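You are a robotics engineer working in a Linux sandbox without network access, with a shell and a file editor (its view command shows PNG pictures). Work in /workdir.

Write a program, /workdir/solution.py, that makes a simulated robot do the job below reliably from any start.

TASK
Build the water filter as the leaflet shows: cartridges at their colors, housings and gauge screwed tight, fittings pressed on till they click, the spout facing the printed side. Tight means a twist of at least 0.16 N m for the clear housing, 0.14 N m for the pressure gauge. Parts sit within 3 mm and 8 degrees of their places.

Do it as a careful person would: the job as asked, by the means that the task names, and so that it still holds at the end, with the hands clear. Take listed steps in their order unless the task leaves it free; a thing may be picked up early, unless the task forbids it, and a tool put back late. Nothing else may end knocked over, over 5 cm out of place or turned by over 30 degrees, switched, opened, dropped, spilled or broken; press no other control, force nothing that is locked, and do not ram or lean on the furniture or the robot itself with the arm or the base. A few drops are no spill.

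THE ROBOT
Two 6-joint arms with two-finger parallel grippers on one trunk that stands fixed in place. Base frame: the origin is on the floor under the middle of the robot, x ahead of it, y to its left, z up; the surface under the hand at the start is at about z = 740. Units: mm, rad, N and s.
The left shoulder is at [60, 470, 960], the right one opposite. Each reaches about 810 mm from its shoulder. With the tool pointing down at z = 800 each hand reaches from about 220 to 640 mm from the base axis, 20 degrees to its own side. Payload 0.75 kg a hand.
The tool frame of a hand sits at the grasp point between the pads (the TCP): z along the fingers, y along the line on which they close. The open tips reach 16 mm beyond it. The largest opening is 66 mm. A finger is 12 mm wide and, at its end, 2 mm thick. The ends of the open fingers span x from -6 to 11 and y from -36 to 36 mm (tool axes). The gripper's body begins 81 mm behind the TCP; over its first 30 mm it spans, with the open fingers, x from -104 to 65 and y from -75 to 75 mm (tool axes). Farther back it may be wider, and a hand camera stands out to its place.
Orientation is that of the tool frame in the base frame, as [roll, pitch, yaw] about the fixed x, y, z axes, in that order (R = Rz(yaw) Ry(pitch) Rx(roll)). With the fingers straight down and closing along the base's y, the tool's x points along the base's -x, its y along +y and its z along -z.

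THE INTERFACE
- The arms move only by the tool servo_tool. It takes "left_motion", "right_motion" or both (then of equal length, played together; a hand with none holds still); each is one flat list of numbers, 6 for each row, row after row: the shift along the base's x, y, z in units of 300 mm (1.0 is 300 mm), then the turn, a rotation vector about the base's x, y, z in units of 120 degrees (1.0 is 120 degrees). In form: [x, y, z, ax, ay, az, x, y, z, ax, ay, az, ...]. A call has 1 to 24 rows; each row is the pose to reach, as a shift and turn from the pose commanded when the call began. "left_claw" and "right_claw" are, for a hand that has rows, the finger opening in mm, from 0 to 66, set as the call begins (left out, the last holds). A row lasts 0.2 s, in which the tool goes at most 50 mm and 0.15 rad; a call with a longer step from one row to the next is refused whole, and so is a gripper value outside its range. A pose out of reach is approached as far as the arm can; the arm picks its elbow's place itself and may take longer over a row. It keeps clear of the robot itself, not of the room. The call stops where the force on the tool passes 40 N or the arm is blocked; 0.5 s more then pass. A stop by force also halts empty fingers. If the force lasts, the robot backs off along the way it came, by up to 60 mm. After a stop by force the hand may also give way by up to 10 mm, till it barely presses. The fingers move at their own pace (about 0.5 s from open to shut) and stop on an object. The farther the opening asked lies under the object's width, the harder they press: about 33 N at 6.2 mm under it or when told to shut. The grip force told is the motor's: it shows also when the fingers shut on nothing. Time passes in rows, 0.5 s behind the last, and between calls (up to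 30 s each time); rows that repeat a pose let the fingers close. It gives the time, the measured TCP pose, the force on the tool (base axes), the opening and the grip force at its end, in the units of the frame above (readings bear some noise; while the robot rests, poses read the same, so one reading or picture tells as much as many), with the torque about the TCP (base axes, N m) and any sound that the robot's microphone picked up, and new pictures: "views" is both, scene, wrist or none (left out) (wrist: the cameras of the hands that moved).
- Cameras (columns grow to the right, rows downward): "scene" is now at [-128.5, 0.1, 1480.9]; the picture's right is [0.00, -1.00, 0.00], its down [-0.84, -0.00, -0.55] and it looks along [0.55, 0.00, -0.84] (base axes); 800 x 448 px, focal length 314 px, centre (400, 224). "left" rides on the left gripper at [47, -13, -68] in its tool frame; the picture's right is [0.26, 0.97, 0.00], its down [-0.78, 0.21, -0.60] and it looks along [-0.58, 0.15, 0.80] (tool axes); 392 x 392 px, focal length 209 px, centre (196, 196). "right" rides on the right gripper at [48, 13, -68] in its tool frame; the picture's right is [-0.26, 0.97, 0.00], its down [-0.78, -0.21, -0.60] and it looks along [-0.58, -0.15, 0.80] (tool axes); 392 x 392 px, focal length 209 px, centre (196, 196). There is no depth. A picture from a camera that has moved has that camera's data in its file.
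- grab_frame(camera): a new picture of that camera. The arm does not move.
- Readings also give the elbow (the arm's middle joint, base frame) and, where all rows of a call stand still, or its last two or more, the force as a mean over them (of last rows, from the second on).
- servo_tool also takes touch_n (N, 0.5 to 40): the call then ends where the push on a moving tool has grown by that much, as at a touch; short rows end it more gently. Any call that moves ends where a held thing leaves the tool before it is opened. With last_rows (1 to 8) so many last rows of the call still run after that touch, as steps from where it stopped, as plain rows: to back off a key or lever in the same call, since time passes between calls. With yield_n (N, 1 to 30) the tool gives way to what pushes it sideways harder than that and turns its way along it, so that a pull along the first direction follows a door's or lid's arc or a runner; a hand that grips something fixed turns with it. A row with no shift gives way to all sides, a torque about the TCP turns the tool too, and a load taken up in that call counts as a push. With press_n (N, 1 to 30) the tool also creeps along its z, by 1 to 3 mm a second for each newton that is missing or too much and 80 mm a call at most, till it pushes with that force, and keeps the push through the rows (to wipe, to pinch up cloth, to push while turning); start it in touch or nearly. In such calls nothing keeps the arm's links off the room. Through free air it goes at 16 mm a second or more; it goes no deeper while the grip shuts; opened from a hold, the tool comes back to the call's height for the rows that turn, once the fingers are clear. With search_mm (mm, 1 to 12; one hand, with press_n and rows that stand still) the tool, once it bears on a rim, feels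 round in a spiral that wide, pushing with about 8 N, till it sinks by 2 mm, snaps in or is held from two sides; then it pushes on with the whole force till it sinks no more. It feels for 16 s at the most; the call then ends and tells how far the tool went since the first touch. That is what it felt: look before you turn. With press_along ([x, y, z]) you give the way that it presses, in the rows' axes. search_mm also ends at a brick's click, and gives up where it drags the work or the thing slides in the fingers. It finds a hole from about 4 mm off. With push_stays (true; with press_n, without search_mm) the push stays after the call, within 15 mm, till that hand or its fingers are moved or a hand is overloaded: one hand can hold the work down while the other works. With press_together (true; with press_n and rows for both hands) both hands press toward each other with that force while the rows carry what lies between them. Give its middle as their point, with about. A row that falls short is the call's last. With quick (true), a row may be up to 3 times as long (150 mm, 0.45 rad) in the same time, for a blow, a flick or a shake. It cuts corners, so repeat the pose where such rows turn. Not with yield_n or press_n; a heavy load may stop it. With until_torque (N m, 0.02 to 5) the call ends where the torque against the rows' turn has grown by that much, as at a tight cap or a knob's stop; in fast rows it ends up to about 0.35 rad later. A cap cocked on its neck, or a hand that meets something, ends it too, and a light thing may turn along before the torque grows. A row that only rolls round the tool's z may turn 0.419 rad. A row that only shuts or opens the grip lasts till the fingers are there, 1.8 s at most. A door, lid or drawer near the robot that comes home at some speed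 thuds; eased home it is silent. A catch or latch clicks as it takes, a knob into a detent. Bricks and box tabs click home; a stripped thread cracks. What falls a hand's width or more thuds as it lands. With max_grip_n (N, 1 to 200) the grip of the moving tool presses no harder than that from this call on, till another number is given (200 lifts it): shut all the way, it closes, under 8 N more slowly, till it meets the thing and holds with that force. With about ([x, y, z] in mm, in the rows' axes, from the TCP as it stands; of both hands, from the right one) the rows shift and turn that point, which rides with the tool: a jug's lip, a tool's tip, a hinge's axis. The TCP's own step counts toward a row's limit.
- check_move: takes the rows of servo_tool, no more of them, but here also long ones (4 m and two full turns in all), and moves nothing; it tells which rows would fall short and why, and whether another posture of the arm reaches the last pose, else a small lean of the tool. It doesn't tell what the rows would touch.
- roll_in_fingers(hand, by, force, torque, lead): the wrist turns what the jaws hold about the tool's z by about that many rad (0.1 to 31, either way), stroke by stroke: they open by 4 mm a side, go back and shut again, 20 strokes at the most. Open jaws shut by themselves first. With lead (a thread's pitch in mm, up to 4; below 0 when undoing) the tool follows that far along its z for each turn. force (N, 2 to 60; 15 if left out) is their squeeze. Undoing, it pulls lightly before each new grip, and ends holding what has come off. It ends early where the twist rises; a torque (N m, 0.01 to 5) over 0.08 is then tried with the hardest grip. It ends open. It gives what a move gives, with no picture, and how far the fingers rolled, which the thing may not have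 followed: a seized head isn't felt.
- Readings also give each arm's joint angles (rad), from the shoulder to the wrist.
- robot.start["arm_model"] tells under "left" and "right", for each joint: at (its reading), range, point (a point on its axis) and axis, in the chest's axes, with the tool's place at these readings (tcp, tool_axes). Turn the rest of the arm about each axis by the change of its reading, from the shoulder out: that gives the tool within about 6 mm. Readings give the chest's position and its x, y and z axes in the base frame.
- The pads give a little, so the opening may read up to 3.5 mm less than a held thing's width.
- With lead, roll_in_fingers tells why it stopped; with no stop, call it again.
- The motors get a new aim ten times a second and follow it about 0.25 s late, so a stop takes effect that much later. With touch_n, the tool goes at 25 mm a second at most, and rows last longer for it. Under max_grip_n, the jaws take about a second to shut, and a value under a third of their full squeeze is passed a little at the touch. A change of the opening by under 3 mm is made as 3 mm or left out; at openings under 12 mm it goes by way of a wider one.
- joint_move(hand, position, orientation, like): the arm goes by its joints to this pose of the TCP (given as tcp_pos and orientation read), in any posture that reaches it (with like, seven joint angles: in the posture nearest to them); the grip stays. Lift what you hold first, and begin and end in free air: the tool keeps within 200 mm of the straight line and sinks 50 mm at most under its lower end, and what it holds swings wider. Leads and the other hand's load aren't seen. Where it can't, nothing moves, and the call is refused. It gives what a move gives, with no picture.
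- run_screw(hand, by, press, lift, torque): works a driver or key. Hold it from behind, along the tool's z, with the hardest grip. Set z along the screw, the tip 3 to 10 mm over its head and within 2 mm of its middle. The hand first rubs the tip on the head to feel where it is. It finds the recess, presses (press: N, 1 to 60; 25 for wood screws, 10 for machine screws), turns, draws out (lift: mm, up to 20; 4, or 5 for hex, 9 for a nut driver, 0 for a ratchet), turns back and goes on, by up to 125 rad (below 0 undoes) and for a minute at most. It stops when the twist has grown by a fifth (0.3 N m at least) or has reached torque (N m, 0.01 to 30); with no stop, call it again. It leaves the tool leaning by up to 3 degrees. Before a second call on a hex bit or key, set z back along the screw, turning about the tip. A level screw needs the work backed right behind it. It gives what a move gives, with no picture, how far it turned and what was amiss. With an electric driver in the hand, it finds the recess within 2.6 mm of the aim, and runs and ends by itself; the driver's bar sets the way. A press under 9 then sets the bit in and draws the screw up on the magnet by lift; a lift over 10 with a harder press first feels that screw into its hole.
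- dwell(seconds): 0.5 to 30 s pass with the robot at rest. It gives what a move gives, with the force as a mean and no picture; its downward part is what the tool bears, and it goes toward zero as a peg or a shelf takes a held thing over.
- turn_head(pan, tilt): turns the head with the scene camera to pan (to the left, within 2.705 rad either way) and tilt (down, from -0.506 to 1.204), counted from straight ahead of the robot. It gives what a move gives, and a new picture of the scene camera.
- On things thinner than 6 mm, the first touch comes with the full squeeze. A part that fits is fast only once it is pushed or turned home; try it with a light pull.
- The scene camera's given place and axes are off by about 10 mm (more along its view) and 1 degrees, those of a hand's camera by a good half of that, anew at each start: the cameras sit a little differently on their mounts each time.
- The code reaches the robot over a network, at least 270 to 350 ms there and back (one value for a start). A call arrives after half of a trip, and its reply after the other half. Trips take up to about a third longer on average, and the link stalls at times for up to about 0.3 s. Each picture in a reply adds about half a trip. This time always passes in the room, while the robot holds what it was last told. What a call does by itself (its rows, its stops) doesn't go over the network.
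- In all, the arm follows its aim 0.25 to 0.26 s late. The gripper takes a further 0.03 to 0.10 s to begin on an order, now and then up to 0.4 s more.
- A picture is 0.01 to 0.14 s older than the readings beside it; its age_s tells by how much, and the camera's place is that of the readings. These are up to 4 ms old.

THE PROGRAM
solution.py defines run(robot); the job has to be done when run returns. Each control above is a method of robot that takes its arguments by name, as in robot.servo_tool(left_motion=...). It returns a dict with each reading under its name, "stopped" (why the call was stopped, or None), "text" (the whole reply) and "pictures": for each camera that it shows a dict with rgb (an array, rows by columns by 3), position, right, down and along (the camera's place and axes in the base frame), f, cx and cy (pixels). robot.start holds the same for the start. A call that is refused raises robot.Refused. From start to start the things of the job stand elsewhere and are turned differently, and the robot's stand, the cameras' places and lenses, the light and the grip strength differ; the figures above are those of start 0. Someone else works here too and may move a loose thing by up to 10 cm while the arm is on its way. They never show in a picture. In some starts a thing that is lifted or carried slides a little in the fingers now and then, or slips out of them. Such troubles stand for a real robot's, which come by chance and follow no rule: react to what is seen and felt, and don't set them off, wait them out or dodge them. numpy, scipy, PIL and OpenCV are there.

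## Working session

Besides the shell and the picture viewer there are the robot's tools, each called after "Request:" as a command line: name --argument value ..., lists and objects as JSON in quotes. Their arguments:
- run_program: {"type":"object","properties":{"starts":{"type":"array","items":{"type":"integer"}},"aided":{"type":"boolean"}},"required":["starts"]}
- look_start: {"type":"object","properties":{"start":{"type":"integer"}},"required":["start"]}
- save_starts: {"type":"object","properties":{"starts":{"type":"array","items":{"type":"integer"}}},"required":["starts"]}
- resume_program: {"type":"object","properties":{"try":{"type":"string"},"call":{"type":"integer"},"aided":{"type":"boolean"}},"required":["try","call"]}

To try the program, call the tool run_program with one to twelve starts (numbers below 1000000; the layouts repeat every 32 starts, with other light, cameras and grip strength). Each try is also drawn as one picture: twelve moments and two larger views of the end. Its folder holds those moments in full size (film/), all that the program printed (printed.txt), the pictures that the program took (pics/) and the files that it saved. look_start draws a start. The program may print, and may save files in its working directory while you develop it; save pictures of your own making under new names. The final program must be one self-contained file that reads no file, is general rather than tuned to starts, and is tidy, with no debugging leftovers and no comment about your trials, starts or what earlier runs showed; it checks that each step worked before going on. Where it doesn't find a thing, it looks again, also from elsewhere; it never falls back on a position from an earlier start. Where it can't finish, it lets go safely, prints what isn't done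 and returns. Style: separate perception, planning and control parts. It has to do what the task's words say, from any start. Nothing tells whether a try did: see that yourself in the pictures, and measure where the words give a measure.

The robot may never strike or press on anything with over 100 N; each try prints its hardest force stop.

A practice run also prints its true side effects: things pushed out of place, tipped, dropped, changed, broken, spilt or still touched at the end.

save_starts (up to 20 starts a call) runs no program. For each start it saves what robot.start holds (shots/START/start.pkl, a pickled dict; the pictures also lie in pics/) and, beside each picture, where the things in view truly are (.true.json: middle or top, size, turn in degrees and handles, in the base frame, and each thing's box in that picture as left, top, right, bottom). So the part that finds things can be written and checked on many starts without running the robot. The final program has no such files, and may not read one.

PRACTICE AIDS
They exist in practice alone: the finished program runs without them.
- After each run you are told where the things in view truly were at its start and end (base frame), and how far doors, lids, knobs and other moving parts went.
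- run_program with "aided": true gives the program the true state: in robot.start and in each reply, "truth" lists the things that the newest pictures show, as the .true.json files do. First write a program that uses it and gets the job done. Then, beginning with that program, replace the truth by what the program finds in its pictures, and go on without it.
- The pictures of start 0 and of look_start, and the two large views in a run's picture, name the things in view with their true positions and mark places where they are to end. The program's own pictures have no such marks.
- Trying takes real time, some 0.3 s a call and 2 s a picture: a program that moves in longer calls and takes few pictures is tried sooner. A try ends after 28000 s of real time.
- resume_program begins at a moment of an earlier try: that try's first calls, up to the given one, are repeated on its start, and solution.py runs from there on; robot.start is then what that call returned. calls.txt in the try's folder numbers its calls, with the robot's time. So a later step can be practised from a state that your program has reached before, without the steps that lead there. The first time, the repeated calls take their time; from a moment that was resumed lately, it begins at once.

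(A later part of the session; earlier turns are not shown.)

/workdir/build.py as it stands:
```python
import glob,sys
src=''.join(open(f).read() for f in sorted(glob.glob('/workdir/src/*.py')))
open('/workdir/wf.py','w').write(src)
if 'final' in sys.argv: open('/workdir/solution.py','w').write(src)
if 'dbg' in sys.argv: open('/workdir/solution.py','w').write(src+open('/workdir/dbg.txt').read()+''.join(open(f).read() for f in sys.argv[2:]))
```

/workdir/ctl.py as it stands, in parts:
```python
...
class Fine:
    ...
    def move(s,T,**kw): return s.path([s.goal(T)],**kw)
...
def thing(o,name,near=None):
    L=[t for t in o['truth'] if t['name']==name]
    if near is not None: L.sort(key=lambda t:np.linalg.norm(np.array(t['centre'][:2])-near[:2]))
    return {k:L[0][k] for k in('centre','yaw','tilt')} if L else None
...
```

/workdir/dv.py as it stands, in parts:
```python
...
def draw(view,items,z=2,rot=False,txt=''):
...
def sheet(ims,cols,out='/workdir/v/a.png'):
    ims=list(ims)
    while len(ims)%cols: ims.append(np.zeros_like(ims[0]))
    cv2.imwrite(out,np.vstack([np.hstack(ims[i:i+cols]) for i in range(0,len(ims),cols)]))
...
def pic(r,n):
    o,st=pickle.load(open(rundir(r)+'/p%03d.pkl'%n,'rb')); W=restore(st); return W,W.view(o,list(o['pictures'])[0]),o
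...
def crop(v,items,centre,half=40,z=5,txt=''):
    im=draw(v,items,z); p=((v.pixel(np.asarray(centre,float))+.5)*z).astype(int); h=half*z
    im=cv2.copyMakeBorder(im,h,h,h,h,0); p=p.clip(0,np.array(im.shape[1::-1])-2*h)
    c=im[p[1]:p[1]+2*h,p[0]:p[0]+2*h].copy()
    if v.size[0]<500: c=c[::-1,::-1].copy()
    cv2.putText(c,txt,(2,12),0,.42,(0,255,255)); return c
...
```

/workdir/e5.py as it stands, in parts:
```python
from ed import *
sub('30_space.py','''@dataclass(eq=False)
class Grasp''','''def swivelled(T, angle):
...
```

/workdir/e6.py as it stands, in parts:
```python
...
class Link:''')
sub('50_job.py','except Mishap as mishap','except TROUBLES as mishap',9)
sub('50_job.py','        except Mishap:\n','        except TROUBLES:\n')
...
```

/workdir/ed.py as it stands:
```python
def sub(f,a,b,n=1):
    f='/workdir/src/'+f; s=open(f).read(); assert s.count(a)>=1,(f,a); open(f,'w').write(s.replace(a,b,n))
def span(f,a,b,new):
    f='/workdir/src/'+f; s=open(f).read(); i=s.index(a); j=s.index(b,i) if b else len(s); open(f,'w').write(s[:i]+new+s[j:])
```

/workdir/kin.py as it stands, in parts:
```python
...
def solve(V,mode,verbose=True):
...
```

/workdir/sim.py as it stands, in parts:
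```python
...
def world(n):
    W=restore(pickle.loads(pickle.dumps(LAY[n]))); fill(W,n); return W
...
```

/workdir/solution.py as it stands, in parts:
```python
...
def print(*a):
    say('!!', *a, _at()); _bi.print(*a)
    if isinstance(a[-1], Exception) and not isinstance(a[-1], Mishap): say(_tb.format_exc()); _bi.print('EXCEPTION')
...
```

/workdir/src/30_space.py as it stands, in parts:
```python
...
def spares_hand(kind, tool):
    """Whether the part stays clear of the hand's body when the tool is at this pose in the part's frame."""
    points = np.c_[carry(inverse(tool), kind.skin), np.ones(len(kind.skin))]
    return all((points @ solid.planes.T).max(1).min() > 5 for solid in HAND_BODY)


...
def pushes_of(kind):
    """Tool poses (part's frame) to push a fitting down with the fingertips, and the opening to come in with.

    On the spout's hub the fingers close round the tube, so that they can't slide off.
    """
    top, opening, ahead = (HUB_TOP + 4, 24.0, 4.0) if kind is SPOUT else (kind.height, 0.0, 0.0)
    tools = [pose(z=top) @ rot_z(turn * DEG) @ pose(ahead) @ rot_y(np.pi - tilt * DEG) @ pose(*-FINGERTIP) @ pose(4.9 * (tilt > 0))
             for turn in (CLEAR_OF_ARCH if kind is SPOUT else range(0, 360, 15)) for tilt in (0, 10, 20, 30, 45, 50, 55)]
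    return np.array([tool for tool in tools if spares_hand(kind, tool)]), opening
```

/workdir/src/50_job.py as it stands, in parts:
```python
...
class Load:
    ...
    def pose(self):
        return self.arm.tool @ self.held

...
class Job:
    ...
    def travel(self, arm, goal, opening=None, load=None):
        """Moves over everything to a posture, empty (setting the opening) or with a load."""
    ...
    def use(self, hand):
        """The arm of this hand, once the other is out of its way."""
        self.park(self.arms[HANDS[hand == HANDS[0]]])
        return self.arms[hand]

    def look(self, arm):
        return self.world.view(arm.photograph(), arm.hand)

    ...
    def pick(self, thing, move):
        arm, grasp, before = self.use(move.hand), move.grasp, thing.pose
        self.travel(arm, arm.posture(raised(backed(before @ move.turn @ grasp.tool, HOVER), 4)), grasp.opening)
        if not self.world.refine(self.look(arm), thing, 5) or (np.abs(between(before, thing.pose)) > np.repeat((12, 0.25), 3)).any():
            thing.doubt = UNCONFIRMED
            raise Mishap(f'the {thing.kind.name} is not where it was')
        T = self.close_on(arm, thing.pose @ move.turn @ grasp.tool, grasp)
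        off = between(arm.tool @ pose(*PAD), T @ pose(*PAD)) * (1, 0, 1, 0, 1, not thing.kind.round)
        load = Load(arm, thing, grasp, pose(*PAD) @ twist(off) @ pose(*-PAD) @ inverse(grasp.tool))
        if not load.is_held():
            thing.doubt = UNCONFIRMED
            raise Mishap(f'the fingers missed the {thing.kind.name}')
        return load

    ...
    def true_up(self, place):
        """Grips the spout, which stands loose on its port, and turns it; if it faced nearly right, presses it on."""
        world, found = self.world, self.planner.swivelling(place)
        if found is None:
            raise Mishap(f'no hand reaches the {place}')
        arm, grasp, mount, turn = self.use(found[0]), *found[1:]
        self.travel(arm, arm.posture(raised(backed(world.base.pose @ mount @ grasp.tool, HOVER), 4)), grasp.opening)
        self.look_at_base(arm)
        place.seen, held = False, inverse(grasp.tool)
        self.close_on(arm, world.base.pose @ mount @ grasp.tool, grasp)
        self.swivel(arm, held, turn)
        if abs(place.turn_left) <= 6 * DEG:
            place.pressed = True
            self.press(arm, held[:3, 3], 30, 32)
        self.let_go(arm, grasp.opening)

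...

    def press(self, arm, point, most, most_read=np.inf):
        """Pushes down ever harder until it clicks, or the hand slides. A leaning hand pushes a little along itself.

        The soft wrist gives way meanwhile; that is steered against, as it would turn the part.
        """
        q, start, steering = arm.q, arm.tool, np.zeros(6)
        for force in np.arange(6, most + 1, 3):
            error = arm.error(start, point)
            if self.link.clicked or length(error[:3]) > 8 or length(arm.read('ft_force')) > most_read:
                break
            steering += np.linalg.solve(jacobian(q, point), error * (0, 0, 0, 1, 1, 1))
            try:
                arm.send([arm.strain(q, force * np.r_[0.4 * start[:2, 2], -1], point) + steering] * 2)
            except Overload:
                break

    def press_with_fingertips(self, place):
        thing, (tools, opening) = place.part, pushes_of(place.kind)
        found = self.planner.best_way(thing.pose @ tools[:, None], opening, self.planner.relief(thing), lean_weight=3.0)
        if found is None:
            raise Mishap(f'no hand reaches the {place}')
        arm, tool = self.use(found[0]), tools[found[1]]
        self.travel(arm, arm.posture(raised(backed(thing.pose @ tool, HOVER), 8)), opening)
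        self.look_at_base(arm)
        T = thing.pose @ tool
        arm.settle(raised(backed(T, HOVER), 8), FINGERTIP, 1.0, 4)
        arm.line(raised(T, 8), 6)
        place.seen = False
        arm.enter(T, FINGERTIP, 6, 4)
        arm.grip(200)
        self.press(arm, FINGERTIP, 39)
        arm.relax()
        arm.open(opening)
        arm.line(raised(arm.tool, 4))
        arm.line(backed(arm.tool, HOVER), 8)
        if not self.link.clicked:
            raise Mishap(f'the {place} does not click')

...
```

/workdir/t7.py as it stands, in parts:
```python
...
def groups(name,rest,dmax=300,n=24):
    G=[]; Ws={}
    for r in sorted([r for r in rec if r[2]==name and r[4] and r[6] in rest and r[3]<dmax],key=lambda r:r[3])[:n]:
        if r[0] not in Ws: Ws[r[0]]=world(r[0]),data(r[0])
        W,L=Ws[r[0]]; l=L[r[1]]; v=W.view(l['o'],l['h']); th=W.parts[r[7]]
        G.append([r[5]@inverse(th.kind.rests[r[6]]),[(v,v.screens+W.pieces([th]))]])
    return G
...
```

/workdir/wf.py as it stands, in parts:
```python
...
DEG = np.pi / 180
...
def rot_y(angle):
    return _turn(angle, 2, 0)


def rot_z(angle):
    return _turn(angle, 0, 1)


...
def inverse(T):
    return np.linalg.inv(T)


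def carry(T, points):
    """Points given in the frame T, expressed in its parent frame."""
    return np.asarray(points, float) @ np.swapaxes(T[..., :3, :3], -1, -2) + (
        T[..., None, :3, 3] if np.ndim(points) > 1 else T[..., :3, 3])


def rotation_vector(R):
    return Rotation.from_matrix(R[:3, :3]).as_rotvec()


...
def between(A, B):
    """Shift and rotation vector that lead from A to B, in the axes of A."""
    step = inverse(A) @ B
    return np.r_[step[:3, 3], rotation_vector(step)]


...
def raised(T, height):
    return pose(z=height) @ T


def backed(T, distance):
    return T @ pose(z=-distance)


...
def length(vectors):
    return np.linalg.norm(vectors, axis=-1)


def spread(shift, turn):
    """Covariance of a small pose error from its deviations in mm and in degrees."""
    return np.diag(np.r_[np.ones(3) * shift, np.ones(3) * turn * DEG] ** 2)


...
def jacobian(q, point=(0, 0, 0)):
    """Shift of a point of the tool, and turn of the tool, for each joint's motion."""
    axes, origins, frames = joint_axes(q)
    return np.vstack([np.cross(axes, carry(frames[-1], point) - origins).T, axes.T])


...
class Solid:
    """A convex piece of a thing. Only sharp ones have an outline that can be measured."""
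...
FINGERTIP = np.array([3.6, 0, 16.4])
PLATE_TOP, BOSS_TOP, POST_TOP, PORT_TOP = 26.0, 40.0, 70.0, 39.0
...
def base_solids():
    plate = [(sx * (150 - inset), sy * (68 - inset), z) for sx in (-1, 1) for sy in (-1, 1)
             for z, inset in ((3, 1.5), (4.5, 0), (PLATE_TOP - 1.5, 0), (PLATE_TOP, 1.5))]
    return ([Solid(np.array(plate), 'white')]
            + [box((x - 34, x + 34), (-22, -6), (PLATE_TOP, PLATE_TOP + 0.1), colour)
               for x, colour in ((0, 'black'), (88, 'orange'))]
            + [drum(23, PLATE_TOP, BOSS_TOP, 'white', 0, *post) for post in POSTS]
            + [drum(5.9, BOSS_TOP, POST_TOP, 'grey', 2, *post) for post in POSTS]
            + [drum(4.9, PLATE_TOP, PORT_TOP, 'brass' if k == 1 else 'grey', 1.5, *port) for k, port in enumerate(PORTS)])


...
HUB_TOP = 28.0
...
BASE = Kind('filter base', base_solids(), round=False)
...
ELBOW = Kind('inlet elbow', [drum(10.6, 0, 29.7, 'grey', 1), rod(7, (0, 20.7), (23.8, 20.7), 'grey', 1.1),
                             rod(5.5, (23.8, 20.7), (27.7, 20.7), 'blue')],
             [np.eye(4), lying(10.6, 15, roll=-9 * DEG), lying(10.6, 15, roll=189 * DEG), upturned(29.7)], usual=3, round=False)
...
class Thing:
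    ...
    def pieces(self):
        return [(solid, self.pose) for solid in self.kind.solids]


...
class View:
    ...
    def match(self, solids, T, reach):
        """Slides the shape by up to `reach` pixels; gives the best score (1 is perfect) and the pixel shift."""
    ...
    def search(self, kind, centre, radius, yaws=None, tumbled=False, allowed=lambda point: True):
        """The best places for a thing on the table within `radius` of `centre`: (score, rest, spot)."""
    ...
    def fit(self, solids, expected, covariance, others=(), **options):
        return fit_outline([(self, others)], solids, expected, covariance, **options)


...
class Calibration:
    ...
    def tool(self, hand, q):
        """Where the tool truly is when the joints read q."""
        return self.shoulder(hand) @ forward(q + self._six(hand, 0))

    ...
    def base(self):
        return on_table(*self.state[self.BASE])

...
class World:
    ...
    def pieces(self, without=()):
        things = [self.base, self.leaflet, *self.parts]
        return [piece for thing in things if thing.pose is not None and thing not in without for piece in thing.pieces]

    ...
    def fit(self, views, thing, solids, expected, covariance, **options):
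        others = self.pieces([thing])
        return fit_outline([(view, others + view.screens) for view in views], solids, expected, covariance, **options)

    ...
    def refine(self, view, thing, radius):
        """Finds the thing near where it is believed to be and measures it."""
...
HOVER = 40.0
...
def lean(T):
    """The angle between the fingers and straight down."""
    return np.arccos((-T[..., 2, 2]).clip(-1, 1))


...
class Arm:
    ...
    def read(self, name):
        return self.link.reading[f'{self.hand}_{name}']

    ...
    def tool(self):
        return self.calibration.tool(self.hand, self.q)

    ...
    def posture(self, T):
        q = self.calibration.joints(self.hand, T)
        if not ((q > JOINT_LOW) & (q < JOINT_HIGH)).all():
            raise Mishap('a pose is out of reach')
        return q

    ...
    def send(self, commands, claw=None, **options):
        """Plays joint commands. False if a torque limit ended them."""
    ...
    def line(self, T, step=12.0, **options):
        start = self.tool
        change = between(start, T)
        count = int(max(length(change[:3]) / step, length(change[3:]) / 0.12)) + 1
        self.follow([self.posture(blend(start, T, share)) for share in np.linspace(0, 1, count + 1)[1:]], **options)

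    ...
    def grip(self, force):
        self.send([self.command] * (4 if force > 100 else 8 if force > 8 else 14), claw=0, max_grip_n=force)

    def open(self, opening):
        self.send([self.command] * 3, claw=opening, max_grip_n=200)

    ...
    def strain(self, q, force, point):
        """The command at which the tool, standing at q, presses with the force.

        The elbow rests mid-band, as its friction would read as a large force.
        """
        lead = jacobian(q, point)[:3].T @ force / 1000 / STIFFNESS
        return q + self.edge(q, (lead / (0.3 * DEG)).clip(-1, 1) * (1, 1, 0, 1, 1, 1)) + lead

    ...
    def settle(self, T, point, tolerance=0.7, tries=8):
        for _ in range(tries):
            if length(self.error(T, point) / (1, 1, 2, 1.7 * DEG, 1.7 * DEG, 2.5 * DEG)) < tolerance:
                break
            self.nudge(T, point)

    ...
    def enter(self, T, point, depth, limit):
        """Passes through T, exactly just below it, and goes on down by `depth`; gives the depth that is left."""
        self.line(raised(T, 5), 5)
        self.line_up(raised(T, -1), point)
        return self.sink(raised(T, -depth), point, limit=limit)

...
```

```bash
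cd /workdir && cat > t81.py <<'E'
import glob,re,sys
for d in sorted(sum((glob.glob('runs/%s_*'%r) for r in sys.argv[1:]),[])):
    L=open(d+'/t.txt').read().split('\n'); I=[i for i,l in enumerate(L) if l.startswith('STEP spout part')]
    if not I: continue
    out=[];kind=''
    for l in L[I[0]:]:
        if 'measure p' in l and 'spout ok' in l:
            y=l.split(']')[0].split()[-1]; t=l.split('Tyaw')[-1].strip() if 'Tyaw' in l else '?'; out.append('%s(%s)'%(y,t))
        if 'gripped' in l: kind='G'
        if 'enter left' in l: kind='F'
        if 'STOP' in l: out.append('STOP')
        if l.startswith('    press'): out.append('%s%s[%s,%s]'%(kind,'+' if 'True' in l else '-',l.split()[3],l.split()[5]))
    print(d[5:],' '.join(out))
E
python3 t81.py 037 038 039 040 041 042 043 | cut -c1-220; python3 t78.py runs/043 2>&1 | awk '/^043/{p=($1~/47|48|33/)} p' | head -44
```

```text
038_start51 1.4(?)
038_start52 1.6(?)
038_start54 6.4(?)
038_start56 2.2(?)
038_start57 -2.6(?)
038_start58 -1.7(?)
038_start61 3.8(?) F+[-1.1,7.7] 2.(?)
038_start62 2.2(?)
038_start63 3.4(?)
040_start34 -4.5(1)
042_start32 1.6(2) G+[-1.1,10.8] 0.9(1)
042_start33 4.7(5) G+[-7.4,16.7] -6.3(-6)
042_start35 3.1(3) G+[-1.6,13.9] -1.7(-2)
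042_start37 4.8(3) G+[-2.8,17.8] -5.1(-4)
042_start38 0.4(2) G+[-1.3,14.5] -0.6(0)
042_start40 0.1(0) G+[-1.1,9.4] -0.6(0)
042_start44 3.3(3) G+[-0.8,10.0] -1.(1)
042_start45 1.4(2) G+[-1.5,5.9] -3.3(0)
042_start47 8.(3) -5.4(-6) G+[-2.2,14.7] 0.5(0)
042_start48 3.(3) G-[-3.8,16.4] 4.(4) G+[-3.1,15.7] 2.7(2)
042_start82 -14.(1) -61.4(16) 28.1(33) -15.7(4) 26.8(20) -2.8(-9) G+[-1.2,9.6] -0.7(-7)
043_start32 1.6(?) G+[-0.8,10.0] -0.6(?)
043_start33 0.1(?) G-[-0.6,12.1] -1.5(?) STOP F-[0.5,-3.6] 1.7(?) F+[-0.6,24.0] 12.5(?) 9.6(?) 13.6(?) 12.6(?) 4.4(?)
043_start35 -6.2(?) 0.9(?) STOP G-[-0.4,-5.7] -1.8(?) F+[-1.5,28.6] 0.1(?)
043_start37 1.3(?) G+[-1.7,16.4] 1.5(?)
043_start38 3.1(?) STOP G-[-1.9,-4.3] -1.4(?) F+[-1.6,16.2] -2.8(?)
043_start40 1.8(?) G+[-1.5,9.5] -0.1(?)
043_start43 4.(?) G-[-1.0,21.1] 0.5(?) F+[-1.3,15.8] 2.8(?)
043_start44 -0.5(?) G+[-1.1,8.1] 1.7(?)
043_start45 0.7(?) G+[-1.2,5.3] 2.1(?)
043_start47 2.1(?) G-[-10.1,23.6] 5.6(?) G-[-7.8,29.7] 3.2(?) G-[-10.2,28.3] 6.8(?) -1.8(?) F+[-1.5,16.7] -1.4(?)
043_start48 2.5(?) G+[-7.4,23.4] 3.1(?)
043_start82 -1.8(?) G+[-1.3,13.3] 2.4(?)
043_start33 before est 0.1 true notruth after true notruth q [ 50.  60.  55.  47.  39. -70.]
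      333 [ 0.2  0.2 -0.2] [-0.7  0.3  0.6] [  7. -11.  10.]
      334 [ 0.4  0.4 -0.4] [-0.9  0.6  0.7] [  9. -14.  13.]
      335 [ 0.4  0.5 -0.5] [-0.9  0.6  0.7] [  8. -17.  15.]
      336 [ 0.2  0.7 -0.5] [-0.7  0.3  0.4] [ 14. -23.  15.]
      337 [ 0.3  0.7 -0.6] [-0.8  0.2  0.4] [ 16. -24.  17.]
043_start47 before est 2.1 true notruth after true notruth q [ 66.  53.  67. -32.  92. 137.]
      273 [ 0.3 -0.2 -0.2] [-0.1  0.4 -0.5] [ 2. -2. -1.]
      274 [ 0.2 -0.1  0.2] [ 0.2  0.6 -1.2] [ 1. -1. -1.]
      275 [ 0.3 -0.1  0.5] [ 0.5  0.6 -1.6] [ 1. -1. -1.]
      276 [0.  0.1 0.9] [ 0.6  0.7 -1.7] [-4.  7. -1.]
      277 [-0.   0.2  1. ] [ 0.7  0.7 -1.5] [-4.  8. -1.]
      278 [ 0.8 -0.1 -0.9] [ 0.4  1.4 -2.1] [-8.  7. 13.]
      279 [ 0.9  0.  -1. ] [ 0.7  1.7 -2.5] [-12.  11.  16.]
      280 [ 0.9  0.1 -1. ] [ 0.7  1.8 -2.4] [-10.   8.  19.]
      281 [ 0.9  0.1 -1.1] [ 0.5  1.8 -2.1] [-8.  4. 23.]
      282 [ 1.6  0.2 -3.3] [ 0.4  1.6 -1.9] [-3. -0. 24.]
      283 [ 3.8 -0.4 -9.1] [ 0.3  1.3 -2.3] [-2. -1. 24.]
043_start47 before est 5.6 true notruth after true notruth q [ 66.  52.  69. -34.  90. 136.]
      302 [ 0.2 -0.1  0. ] [ 1.1  0.6 -1.8] [ 0. -0. -3.]
      303 [0.1 0.  1.1] [ 1.3  1.3 -3.5] [  8. -13.   1.]
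      304 [0.1 0.1 1.1] [ 1.3  1.3 -3.8] [  9. -14.   2.]
      305 [-0.   0.   0.6] [ 1.1  1.  -4.1] [  9. -12.   2.]
      306 [-0.1  0.   0.2] [ 0.7  0.8 -4.2] [ 5. -8.  3.]
      307 [ 0.1  0.3 -0.4] [ 0.6  1.6 -4.8] [-9.  8. 14.]
      308 [ 0.4  0.5 -0.3] [ 0.7  1.7 -5. ] [-12.  11.  16.]
      309 [ 0.4  0.4 -0.4] [ 0.7  1.9 -4.9] [ 0. -7. 20.]
      310 [ 0.5  0.5 -0.4] [ 0.6  2.  -5. ] [-1. -8. 24.]
      311 [ 1.4  0.1 -4. ] [ 0.1  1.5 -5.2] [ 0. -7. 25.]
      312 [ 3.   0.2 -7.7] [-0.   1.4 -5.1] [-15.  15.  28.]
043_start47 before est 3.2 true notruth after true notruth q [ 66.  53.  68. -33.  91. 137.]
      328 [-0.1 -0.1 -0.2] [ 0.4  0.4 -0.7] [-1.  0. -1.]
      329 [ 0.3  0.1 -0.1] [ 0.4  0.7 -1.5] [ 3. -3. -2.]
      330 [0.2 0.3 1.3] [ 0.9  0.8 -2.1] [ 3. -5. -0.]
      331 [0.1 0.2 1.3] [ 1.   1.  -2.3] [-5.  6. -1.]
      332 [-0.2 -0.4  1.1] [ 0.7  1.  -2.4] [ 6. -6.  2.]
      333 [ 0.3 -0.1 -1. ] [ 0.6  1.7 -2.9] [-5.  2. 14.]
      334 [ 0.5  0.  -1. ] [ 0.5  2.  -3.3] [ 0. -8. 16.]
      335 [ 0.4 -0.  -1.1] [ 0.7  2.3 -3.2] [-12.  11.  19.]
      336 [ 0.4 -0.  -1.1] [ 0.7  2.3 -3.1] [-5. -1. 24.]
      337 [ 1.5 -0.1 -3.6] [ 0.4  1.7 -3. ] [-1. -5. 24.]
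      338 [ 2.  -0.  -5.9] [ 0.6  1.6 -3.2] [-9.  8. 24.]
      339 [ 3.6 -0.3 -9.2] [ 0.2  1.4 -3.1] [-9.  6. 27.]
043_start48 before est 2.5 true notruth after true notruth q [  44.   61.   53.   47.   66. -100.]
```

```bash
cd /workdir; cat > t82.py <<'E'
from dv import *
import re
def C(d): return {int(l.split()[0]):(l.split()[1],np.array(l.split()[2:],float)) for l in open(d+'/c.txt')}
for d in sorted(glob.glob(sys.argv[1]+'_*')):
    L=open(d+'/t.txt').read().split('\n'); c=C(d)
    I=[i for i,l in enumerate(L) if l.startswith('STEP spout part seen')]
    for i in I:
        j=next((k for k in range(i+1,len(L)) if L[k].startswith('STEP')),len(L)); B=L[i:j]
        g=[l for l in B if 'enter left' in l]; p=[l for l in B if 'press ' in l]
        if not g or not p: continue
        n0,pn=map(int,re.search(r'\[(\d+) p(\d+) \d+s\]$',g[0]).groups()); n1=int(re.search(r'\[(\d+) p\d+ \d+s\]$',p[0])[1])
        before=[l for l in L[:i] if 'measure p' in l][-1]; after=[l for l in L[j:] if 'measure p' in l][0]
        W,v,o=pic(d.split('/')[1],pn); h='left' if c[n0][0]=='l' else 'right'
        T0=W.calibration.tool(h,c[n0][1][6:12]*DEG); f=T0[:3,2]*(1,1,0); f/=length(f); R=np.array([f,np.cross((0,0,1),f),(0,0,1)])
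        hub=carry(W.base.pose,(124,-44,27+28))
        print(d[5:],'before',before.split(']')[0].split()[-1],'after',after.split(']')[0].split()[-1],'q',c[n0][1][6:12].round(),'lean',round(lean(T0)/DEG))
        for n in range(n0-1,n1+4):
            if n in c:
                T=W.calibration.tool(h,c[n][1][6:12]*DEG); print('     ',n,(R@(carry(T,FINGERTIP)-hub)).round(1),(R@rotation_vector(T@inverse(T0))/DEG).round(1),(R@c[n][1][12:15]).round(),c[n][1][-1])
E
python3 t82.py runs/043
```

```text
043_start33 before -1.5 after 1.7 q [59. 58. 47. -3. 43.  7.] lean 30
      373 [4.9 0.6 3.6] [-0.1  0.  -0. ] [-23.  -2.   7.] 24.1
      374 [4.9 0.5 3.6] [0. 0. 0.] [-7. -2.  9.] 24.1
      375 [5.3 0.2 3.8] [-0.1 -0.1 -0.1] [-8. -2.  8.] 7.8
      376 [5.3 0.2 3.8] [-0.1 -0.1 -0.2] [ 4.  0. 10.] 7.8
      377 [4.5 0.2 3.4] [ 0.   0.1 -0.1] [-2.  0. 12.] 7.8
      378 [4.3 0.2 3.4] [ 0.2  0.2 -0.4] [18.  1. 16.] 7.8
      379 [4.2 0.3 3.2] [-0.2  0.1 -0.3] [26.  1. 16.] 7.8
      380 [3.9 0.2 3.2] [-0.2 -0.  -0.1] [22.  1. 18.] 7.8
      381 [3.4 0.2 2.7] [0.1 0.1 0.2] [31.  2. 22.] 8.0
      382 [ 3.5 -0.1  3.7] [-0.2 -0.3 -0.4] [12.  0.  3.] 8.0
      383 [2.9 0.1 3.7] [-0.  -0.1  0.3] [-3. -0.  3.] 8.0
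      384 [ 2.2 -0.1  3.9] [-0.  -0.3 -0.3] [32.  1.  6.] 8.0
      385 [ 0.9 -0.   3.9] [-0.   0.1 -0.3] [12.  1.  3.] 8.0
      386 [0.3 0.1 3.8] [-0.   0.1 -0.3] [32.  1.  8.] 8.0
      389 [-2.2 -0.   4.4] [-0.2  0.4 -0.2] [ 4. -1. -0.] 7.8
      390 [-2.  -0.3  5.8] [-0.3  0.3 -0.2] [-3. -1. -1.] 24.0
      391 [-2.4 -0.3  9.2] [-0.3  0.6 -0. ] [-3. -0. -8.] 24.0
043_start33 before 1.7 after 12.5 q [ -57.   52.   60.   27.   81. -123.] lean 29
      410 [-0.3 -0.8  3.4] [ 0.1 -0.1  0.1] [3. 7. 8.] 25.0
      411 [-0.6 -0.9  3.3] [-0.  0.  0.] [2. 9. 9.] 25.0
      412 [-2.  -0.6  3.2] [-0.   0.2  0.1] [ 2. 10.  9.] 8.0
      413 [-1.3 -0.7  3.1] [0.1 1.3 0.8] [-4. -3. 15.] 7.8
      414 [-1.3 -0.6  3. ] [0.2 1.3 0.8] [-3.  1. 18.] 8.0
      415 [-1.2 -0.6  2.9] [0.2 1.3 0.7] [-1.  7. 20.] 8.0
      416 [-1.4 -0.4  2.7] [0.1 0.8 0.3] [-11. -15.  25.] 7.8
      417 [-1.3 -0.2  2.6] [-0.   0.8  0.5] [-5. -1. 27.] 7.8
      418 [-1.5 -0.3  2.4] [0.2 0.9 0.5] [ 7. 15. -4.] 8.0
      419 [-1.  -0.9  3. ] [0.1 0.9 0.3] [ 1.  4. -1.] 24.0
      420 [-0.4 -1.3  9.5] [0.3 1.  0.3] [ -7. -15.  -5.] 24.0
043_start35 before -1.8 after 0.1 q [ -56.   47.   70.   15.   90. -154.] lean 29
      429 [-1.7 -0.8  3.3] [ 0.   0.1 -0.1] [14.  6.  5.] 24.1
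      430 [-1.6 -0.8  3.3] [ 0. -0. -0.] [10.  4.  6.] 24.1
      431 [-1.8  0.2  3.2] [ 0.1 -0.1 -0.1] [9. 5. 7.] 7.8
      432 [-1.4  0.   3. ] [0.7 0.3 0.7] [-2.  0. 15.] 7.8
      433 [-1.4 -0.3  3.1] [0.8 0.4 0.5] [-2. -1. 16.] 7.8
      434 [-1.4 -0.5  3. ] [0.5 0.3 0.1] [-10.  -4.  20.] 7.8
      435 [-1.4 -0.5  2.9] [0.4 0.3 0.1] [-10.  -5.  24.] 7.8
      436 [-1.6 -0.1  1.7] [0.4 0.3 0.1] [ 3.  2. 28.] 7.8
      437 [-1.6  0.   1.8] [0.4 0.3 0.2] [ 2. -0. -2.] 8.1
      438 [-1.6  1.1  1.8] [0.5 0.4 0. ] [-15.  -6.   1.] 23.8
      439 [-1.7  0.8  6.9] [0.5 0.6 0. ] [-2. -0. -9.] 24.1
043_start38 before -1.4 after -2.8 q [-49.  40.  84.  31.  37. -62.] lean 30
      354 [ 2.7 -1.   3.5] [-0.1  0.1  0.1] [-4.  3.  9.] 23.8
      355 [ 2.7 -1.   3.5] [-0. -0. -0.] [-5.  3. 11.] 23.8
      356 [ 4.1 -0.   3.6] [ 0.1  0.2 -0.1] [-8. 10. 10.] 7.9
      357 [4.3 0.5 3.4] [-0.3  0.3  0.4] [-1. -3. 11.] 7.9
      358 [4.4 0.9 2.9] [-0.7  0.7  0.7] [-3. -1. 13.] 7.9
      359 [4.4 1.  2.9] [-0.7  0.7  0.7] [-3. -2. 15.] 7.9
      360 [4.3 0.9 3. ] [-0.2  0.5  0.4] [ 3. -7. 18.] 7.9
      361 [4.2 1.1 2.8] [-0.1  0.5  0.4] [  8. -13.  19.] 7.9
      362 [3.9 0.8 2. ] [-0.3  0.4  0. ] [ 10. -18.  24.] 7.9
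      363 [3.8 0.6 2.2] [-0.3  0.5 -0.2] [-6.  4. -0.] 7.9
      364 [3.7 0.3 2.6] [-0.3  0.8 -0.3] [-5.  5.  0.] 24.0
      365 [ 3.4 -0.4  6.9] [-0.6  0.8 -0.2] [ 3. -3. -6.] 24.0
043_start43 before 0.5 after 2.8 q [ 47.  53.  57.  34.  62. -80.] lean 30
      404 [ 0.6 -2.   2.8] [-0.1  0.1  0.2] [-2.  1.  8.] 24.1
      405 [ 0.6 -1.9  2.7] [-0.  0.  0.] [-7. 16.  8.] 24.1
      406 [ 0.6 -1.2  3. ] [0.3 0.1 0.1] [-5. 10. 11.] 8.0
      407 [ 1.4 -0.4  2.7] [-0.4  1.2  0.9] [-5.  7. 12.] 8.0
      408 [ 1.4 -0.2  2.7] [-0.5  1.2  1.2] [-0. -6. 15.] 8.0
      409 [ 1.2 -0.1  2.6] [-0.2  0.6  0.8] [  4. -20.  19.] 8.0
      410 [1.2 0.1 2.4] [-0.4  0.7  0.5] [  3. -18.  20.] 8.0
      411 [ 0.3 -0.   1.7] [-0.3  1.   0.4] [-2. -2. 21.] 8.0
      412 [ 0.1 -0.1  1.8] [-0.3  1.   0.4] [-4. 13. -5.] 8.0
      413 [0.3 0.5 2.8] [-0.2  1.   0.5] [-5. 12. -2.] 24.1
      414 [0.1 1.6 7.3] [0.3 1.1 0.6] [-1.  3. -7.] 24.1
043_start47 before -1.8 after -1.4 q [-60.  50.  64. -20.  39.  33.] lean 31
      384 [2.7 1.5 3.4] [ 0. -0.  0.] [-14.  -7.   7.] 24.4
      385 [2.7 1.5 3.4] [ 0. -0.  0.] [-13.  -6.  10.] 24.4
      386 [3.4 0.9 3.6] [-0.1  0.2 -0.2] [-17.  -9.   8.] 7.8
      387 [2.8 0.2 3.5] [ 0.3  0.7 -0.7] [-10.  -4.   9.] 7.8
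      388 [3.  0.1 3.4] [ 0.1  0.5 -0.8] [12.  9. 15.] 7.8
      389 [ 2.7 -0.   3.4] [ 0.3  0.1 -0.6] [15. 11. 16.] 7.8
      390 [ 2.2 -0.1  3. ] [ 0.5  0.4 -0.3] [17. 11. 17.] 7.8
      391 [ 2.1 -0.2  3. ] [ 0.5  0.4 -0.3] [11.  8. 18.] 8.1
      392 [ 1.8 -0.1  2.9] [ 0.4  0.4 -0.6] [10.  9. 20.] 8.1
      393 [ 1.4 -0.5  3. ] [ 0.3  0.5 -0.5] [13. 11. 22.] 8.1
      394 [ 1.  -0.4  2.1] [-0.   0.5 -0.2] [22. 16. 25.] 8.1
      395 [ 1.3 -0.7  2.2] [-0.1  0.4 -0.3] [-0. -2. -3.] 8.1
      396 [ 0.7 -0.5  2.4] [-0.1  0.5 -0.4] [-4. -2. -2.] 23.8
      397 [ 0.4 -0.7  5.6] [-0.1  0.6 -0.5] [ 5.  2. -7.] 23.8
```

```bash
cd /workdir && python3 - <<'E'
from ed import *
span('30_space.py','''    """Tool poses (part's frame) to push a fitting down''',None,'''    """Tool poses (part's frame) to push a fitting down with the fingertips, and the opening to come in with.

    Leaning fingers push with their rear corners; on the spout's hub they stand on both sides of the tube.
    """
    top, opening, behind = (HUB_TOP + 1, 24.0, 3.0) if kind is SPOUT else (kind.height, 0.0, 0.0)
    tools = [pose(z=top) @ rot_z(turn * DEG) @ pose(-behind) @ rot_y(np.pi - tilt * DEG) @ pose(*-FINGERTIP) @ pose(-4.9 * (tilt > 0))
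             for turn in (CLEAR_OF_ARCH if kind is SPOUT else range(0, 360, 15)) for tilt in (0, 10, 20, 30, 45, 50, 55)]
    return np.array([tool for tool in tools if spares_hand(kind, tool)]), opening
''')
span('50_job.py',"    def press(self, arm, point","    def press_with_fingertips",'''    def press(self, arm, point, most, most_read=np.inf, most_slide=8.0):
        """Pushes down ever harder until it clicks, or the hand slides. A leaning hand pushes a little along itself.

        The soft wrist gives way meanwhile; that is steered against, as it would turn the part.
        """
        q, start, steering = arm.q, arm.tool, np.zeros(6)
        for force in np.arange(6, most + 1, 3):
            error = arm.error(start, point)
            if self.link.clicked or length(error[:3]) > most_slide or length(arm.read('ft_force')) > most_read:
                break
            steering[3:] += np.linalg.solve(jacobian(q)[3:, 3:], error[3:])
            try:
                arm.send([arm.strain(q, force * np.r_[0.4 * start[:2, 2], -1], point) + steering] * 2)
            except Overload:
                break

''')
sub('50_job.py',"""        if abs(place.turn_left) <= 6 * DEG:
            place.pressed = True
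            self.press(arm, held[:3, 3], 30, 32)""","""        if abs(place.turn_left) <= 6 * DEG and not place.pressed:
            place.pressed = True
            self.press(arm, held[:3, 3], 30, 32, 3)""")
sub('50_job.py',"""and turns it; if it faced nearly right, presses it on.\"\"\"""","""and turns it; once it faces nearly right, tries to press it on.\"\"\"""")
sub('50_job.py',"""        arm.line(raised(T, 8), 6)
        place.seen = False
        arm.enter(T, FINGERTIP, 6, 4)
        arm.grip(200)
""","""        arm.line(raised(T, 8), 6)
        arm.settle(raised(T, 8), FINGERTIP, 1.0, 4)
        place.seen = False
        arm.open(0.6 * opening)
        arm.enter(T, FINGERTIP, 6, 4)
""")
E
cat > t83.py <<'E'
from dv import *
from collections import Counter
print(Counter(np.round(lean(pushes_of(SPOUT)[0])/DEG).tolist()))
E
python3 t83.py
cat > x_only.py <<'E'

ONLY = [SPOUT]
def SETUP(job):
    adv = job.advance
    job.places[-1].pressed = True
    job.advance = lambda place: place.kind not in ONLY or adv(place)
E
python3 build.py dbg x_only.py; cat > t84.py <<'E'
from dv import *
ims=[]
for r,n in (('043_start40',28),('043_start40',29),('043_start40',31),('043_start40',44)):
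    W,v,o=pic(r,n); t=[t for t in W.parts if t.kind is ELBOW][0]
    ims.append(crop(v,[(ELBOW.solids,t.pose,W.pieces([t])+v.screens)],carry(t.pose,(10,0,15)),40,5,'%s p%d'%(r[9:],n)))
sheet(ims,2)
E
python3 t84.py; sed -n '/STEP inlet elbow    \[179/,/enter/p' runs/043_start40/t.txt | cut -c1-150
```

```text
Counter({45.0: 15, 50.0: 15, 55.0: 15, 30.0: 12})
STEP inlet elbow    [179 p45 679s]
    base p46 share 1.00 n249 moved [-0.  0.  0.] est-true [-5.1 -3.9] -0.9
    refine p47 inlet elbow r25 ok share 0.76 n31 [ 326.2 -494.9] rest 2 est-true [-11.8   4.5   1.6] tilt 91/90 Tyaw 90
    refine p48 inlet elbow r2 ok share 0.72 n42 [ 325.7 -494.4] rest 2 est-true [-12.3   5.    1.6] tilt 91/90 Tyaw 90
  pick inlet elbow right cost 10.6 grasp 73 w 38.4 lean 30>60 to [ 325. -510.] rest 0 [186 p48 711s]
    refine p49 inlet elbow r5 ok share 0.98 n89 [ 325.7 -495.1] rest 2 est-true [-12.3   4.3   1.6] tilt 91/90 Tyaw 90
    glide left -0.1 [ 0.3  0.4  0.1  0.  -0.2 -0.1] F -0.5 [195 p49 722s]
    gripped w 37.3 err [-1.6  0.5  0.4  0.1  0.3 -0.2] q [ 12.  29. 123. -27.  51. -23.] [196 p49 724s]
    held p50 inlet elbow FAIL 
    glide left 1.4 [ 0.6  0.4 -1.4 -0.  -0.1  0.1] F 4.6 [204 p50 739s]
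STEP inlet elbow    [207 p50 741s]
    base p51 share 1.00 n249 moved [-0. -0.  0.] est-true [-5.1 -3.9] -0.9
    refine p52 inlet elbow r5 ok share 0.95 n76 [ 324.8 -510. ] rest 0 est-true [-13.2  -3.4  -0.1] tilt 0/0 Tyaw 140
  pick inlet elbow right cost 3.6 grasp 129 w 21.2 lean 0>0 to [ 336.1 -100.9] rest None [213 p52 763s]
    refine p53 inlet elbow r5 ok share 0.93 n77 [ 324.8 -509.9] rest 0 est-true [-13.2  -3.3  -0.1] tilt 0/0 Tyaw 140
    glide left -0.1 [-0.   0.1  0.1  0.1 -0.2 -0.1] F -2.0 [219 p53 769s]
    gripped w 19.2 err [-1.2 -0.   0.4 -0.   0.2 -0.2] q [ -8.  14. 139.   1.  25. 154.] [220 p53 770s]
    base p54 share 0.95 n254 moved [-0.2  0.5 -0. ] est-true [-5.6 -3.8] -0.9
    held p54 inlet elbow share 0.92 n91 [ 0.4  0.1 -1.1  0.2  0.4  0.5] est-true [ 3.   7.5 -0.4] tilt 0/0 Tyaw -1
    enter left 0.4 [ 0.3  0.5  3.6  0.1 -0.3  0.1] F -2.9 q [53. 34. 89.  1. 55. -3.] [244 p54 800s]
```

View /workdir/v/a.png

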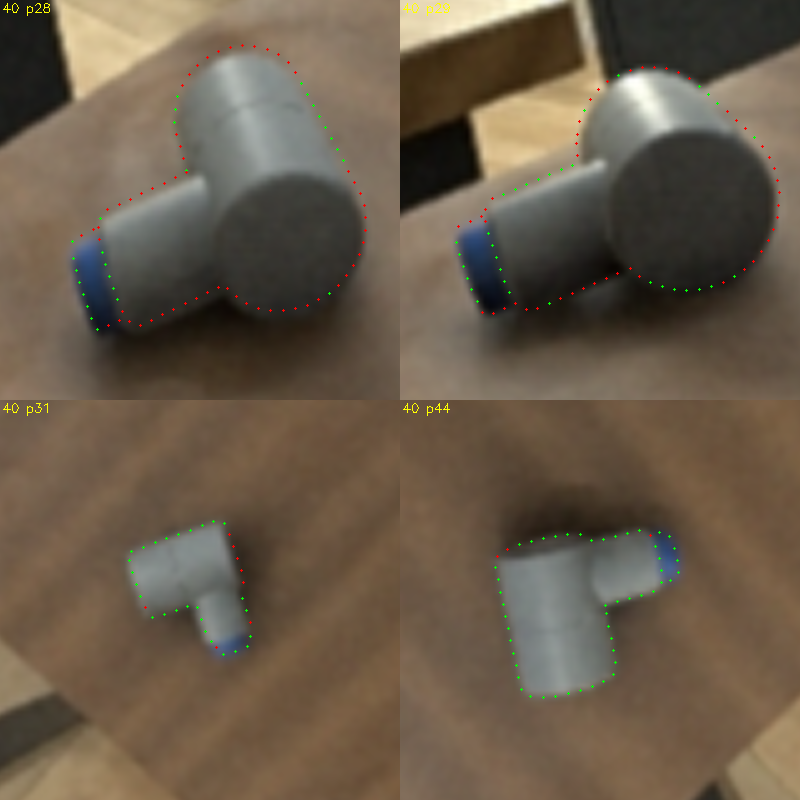

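```bash
cd /workdir && python3 - <<'E'
from ed import *
sub('50_job.py',"""        arm, grasp, before = self.use(move.hand), move.grasp, thing.pose
        self.travel(arm, arm.posture(raised(backed(before @ move.turn @ grasp.tool, HOVER), 4)), grasp.opening)
        if not self.world.refine(self.look(arm), thing, 5) or (np.abs(between(before, thing.pose)) > np.repeat((12, 0.25), 3)).any():
""","""        \"\"\"Takes a part. The last look from hovering can be a poor one; after several mishaps, the scouting has to do.\"\"\"
        arm, grasp, before = self.use(move.hand), move.grasp, thing.pose
        self.travel(arm, arm.posture(raised(backed(before @ move.turn @ grasp.tool, HOVER), 4)), grasp.opening)
        there = self.world.refine(self.look(arm), thing, 5) or self.planner.restlessness >= 1
        if not there or (np.abs(between(before, thing.pose)) > np.repeat((12, 0.25), 3)).any():
""")
E
python3 build.py dbg x_only.py; cat > t85.py <<'E'
from dv import *
ims=[]
for r,n in (('042_start40',161),('042_start40',162)):
    W,v,o=pic(r,n)
    ims.append(draw(v,[(BASE.solids,W.base.pose,W.pieces([W.base])+v.screens)],1.6,True,'%s p%d'%(r[9:],n)))
sheet(ims,2)
E
python3 t85.py; grep -B12 -A3 "base is not where" runs/043_start35/t.txt | cut -c1-150
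```

```text
  pick spout right cost 6.0 grasp 81 w 34 lean 45>45 to [350.9 140.9] rest None [287 p49 871s]
    refine p50 spout r5 ok share 0.76 n217 [ 325. -418.] rest 0 notruth
    glide left -0.2 [ 0.2 -0.5  0.2  0.1  0.1 -0. ] F 1.0 [294 p50 879s]
    gripped w 33.3 err [-1.4  0.3  0.8  0.1  0.2  0. ] q [ -19.   29.  133.   54.   54. -160.] [295 p50 880s]
    base p51 share 0.90 n269 moved [-0.2  0.3  0.1] est-true [ 1.4 -0.3] 0.2
    held p51 spout share 0.73 n174 [-0.1  0.3 -0.4  0.1  0.4 -0.2] notruth
    enter left 0.5 [-0.1 -0.2  3.5  0.   0.3 -0.1] F -1.7 q [ 57.  58.  56.  47.  40. -74.] [304 p51 900s]
    glide left -1.1 [ 0.1  0.   1.1  0.1 -0.   0.3] F -2.0 [307 p51 905s]
    base p52 FAIL share 0.68 n230 moved [0. 0. 0.] est-true [ 1.4 -0.3] 0.2
    base p52 FAIL share 0.35 n58 moved [ 0.  0. -0.] est-true [-98.3 134.2] 89.0
    held p53 spout share 0.83 n205 [ 0.3  0.3  0.   0.4 -1.   0.6] notruth
    glide left 2.0 [ 0.  -0.2 -2.   0.2 -0.  -0. ] F 6.0 [315 p53 951s]
!! Mishap: the base is not where it was [318 p53 955s]
STEP spout    [324 p53 963s]
    base p54 share 0.99 n183 moved [-1.5  1.1  0.2] est-true [1.5 0. ] 0.3
    refine p55 spout r5 ok share 0.64 n116 [ 370.1 -600.6] rest 0 notruth
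```

View /workdir/v/a.png

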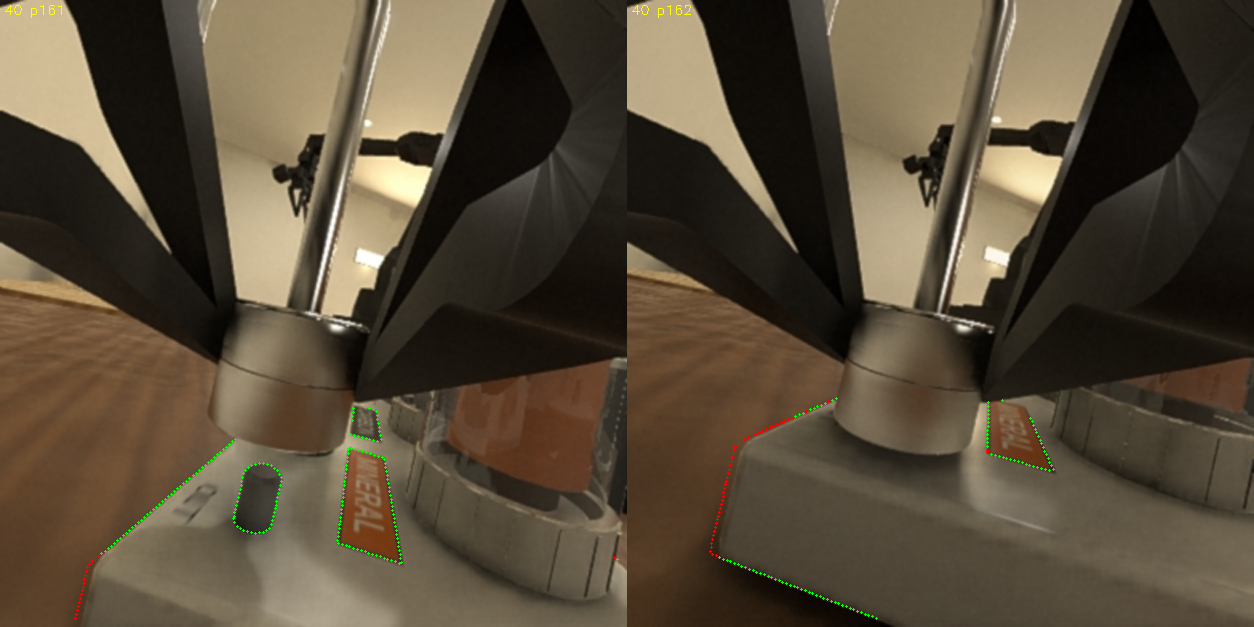

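```bash
cd /workdir && cat > t86.py <<'E'
from dv import *
import re
V=[]
for d in sorted(glob.glob('runs/04[23]_*')):
    for l in open(d+'/t.txt'):
        m=re.match(r'    base p(\d+) (FAIL )?share ([\d.]+)',l)
        if m and .5<float(m[3])<.9 and int(m[1])>20: V.append((d[5:],int(m[1]),float(m[3])))
print(len(V))
V=[(r,n,s,*pic(r,n)[:2]) for r,n,s in V[:60]]
def plate(c,b=1.5):
    return Solid(np.array([(sx*(150-i-dx),sy*(68-i-dy),z) for sx in (-1,1) for sy in (-1,1) for z,i in ((3,b),(3+b,0),(26-b,0),(26,b)) for dx,dy in ((c*(i==0),0),(0,c*(i==0)))]),'white')
for c,b in ((0,1.5),(1.5,1.5),(2,2),(2.5,2.5),(3,3),(3,1.5),(4,2)):
    S=[plate(c,b)]+BASE.solids[1:]
    sh=[v.fit(S,W.base.pose,spread(1,.4),W.pieces([W.base])+v.screens).share for r,n,s,W,v in V]
    print(c,b,np.mean(sh).round(3),np.sort(sh)[:12])
E
python3 t86.py
```

```text
21
0 1.5 0.814 [0.65 0.7  0.7  0.7  0.74 0.74 0.75 0.78 0.81 0.81 0.82 0.85]
1.5 1.5 0.876 [0.65 0.7  0.76 0.78 0.82 0.83 0.85 0.86 0.87 0.89 0.9  0.9 ]
2 2 0.895 [0.71 0.76 0.82 0.85 0.85 0.86 0.88 0.9  0.9  0.91 0.91 0.91]
2.5 2.5 0.893 [0.75 0.78 0.79 0.81 0.84 0.86 0.88 0.88 0.9  0.9  0.9  0.9 ]
3 3 0.866 [0.73 0.76 0.77 0.78 0.78 0.8  0.82 0.83 0.83 0.86 0.88 0.88]
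3 1.5 0.825 [0.65 0.7  0.7  0.74 0.76 0.76 0.78 0.78 0.8  0.82 0.82 0.86]
4 2 0.867 [0.72 0.75 0.75 0.8  0.81 0.82 0.83 0.85 0.86 0.86 0.88 0.88]
```

```bash
cd /workdir && python3 - <<'E'
from ed import *
sub('10_models.py',"""    plate = [(sx * (150 - inset), sy * (68 - inset), z) for sx in (-1, 1) for sy in (-1, 1)
             for z, inset in ((3, 1.5), (4.5, 0), (PLATE_TOP - 1.5, 0), (PLATE_TOP, 1.5))]
    return ([Solid(np.array(plate), 'white')]""","""    plate = [(0, 0, PLATE_TOP - 11.5) + np.multiply(signs, (148, 66, 9.5) + 2 * axis)
             for signs in product((-1, 1), repeat=3) for axis in np.eye(3)]
    return ([Solid(np.array(plate), 'white')]""")
E
python3 build.py dbg x_only.py; python3 -c "
from wf import *
v=BASE.solids[0].vertices; print(v.min(0),v.max(0),len(v))"
```

```text
[-150.  -68.    3.] [150.  68.  26.] 24
```

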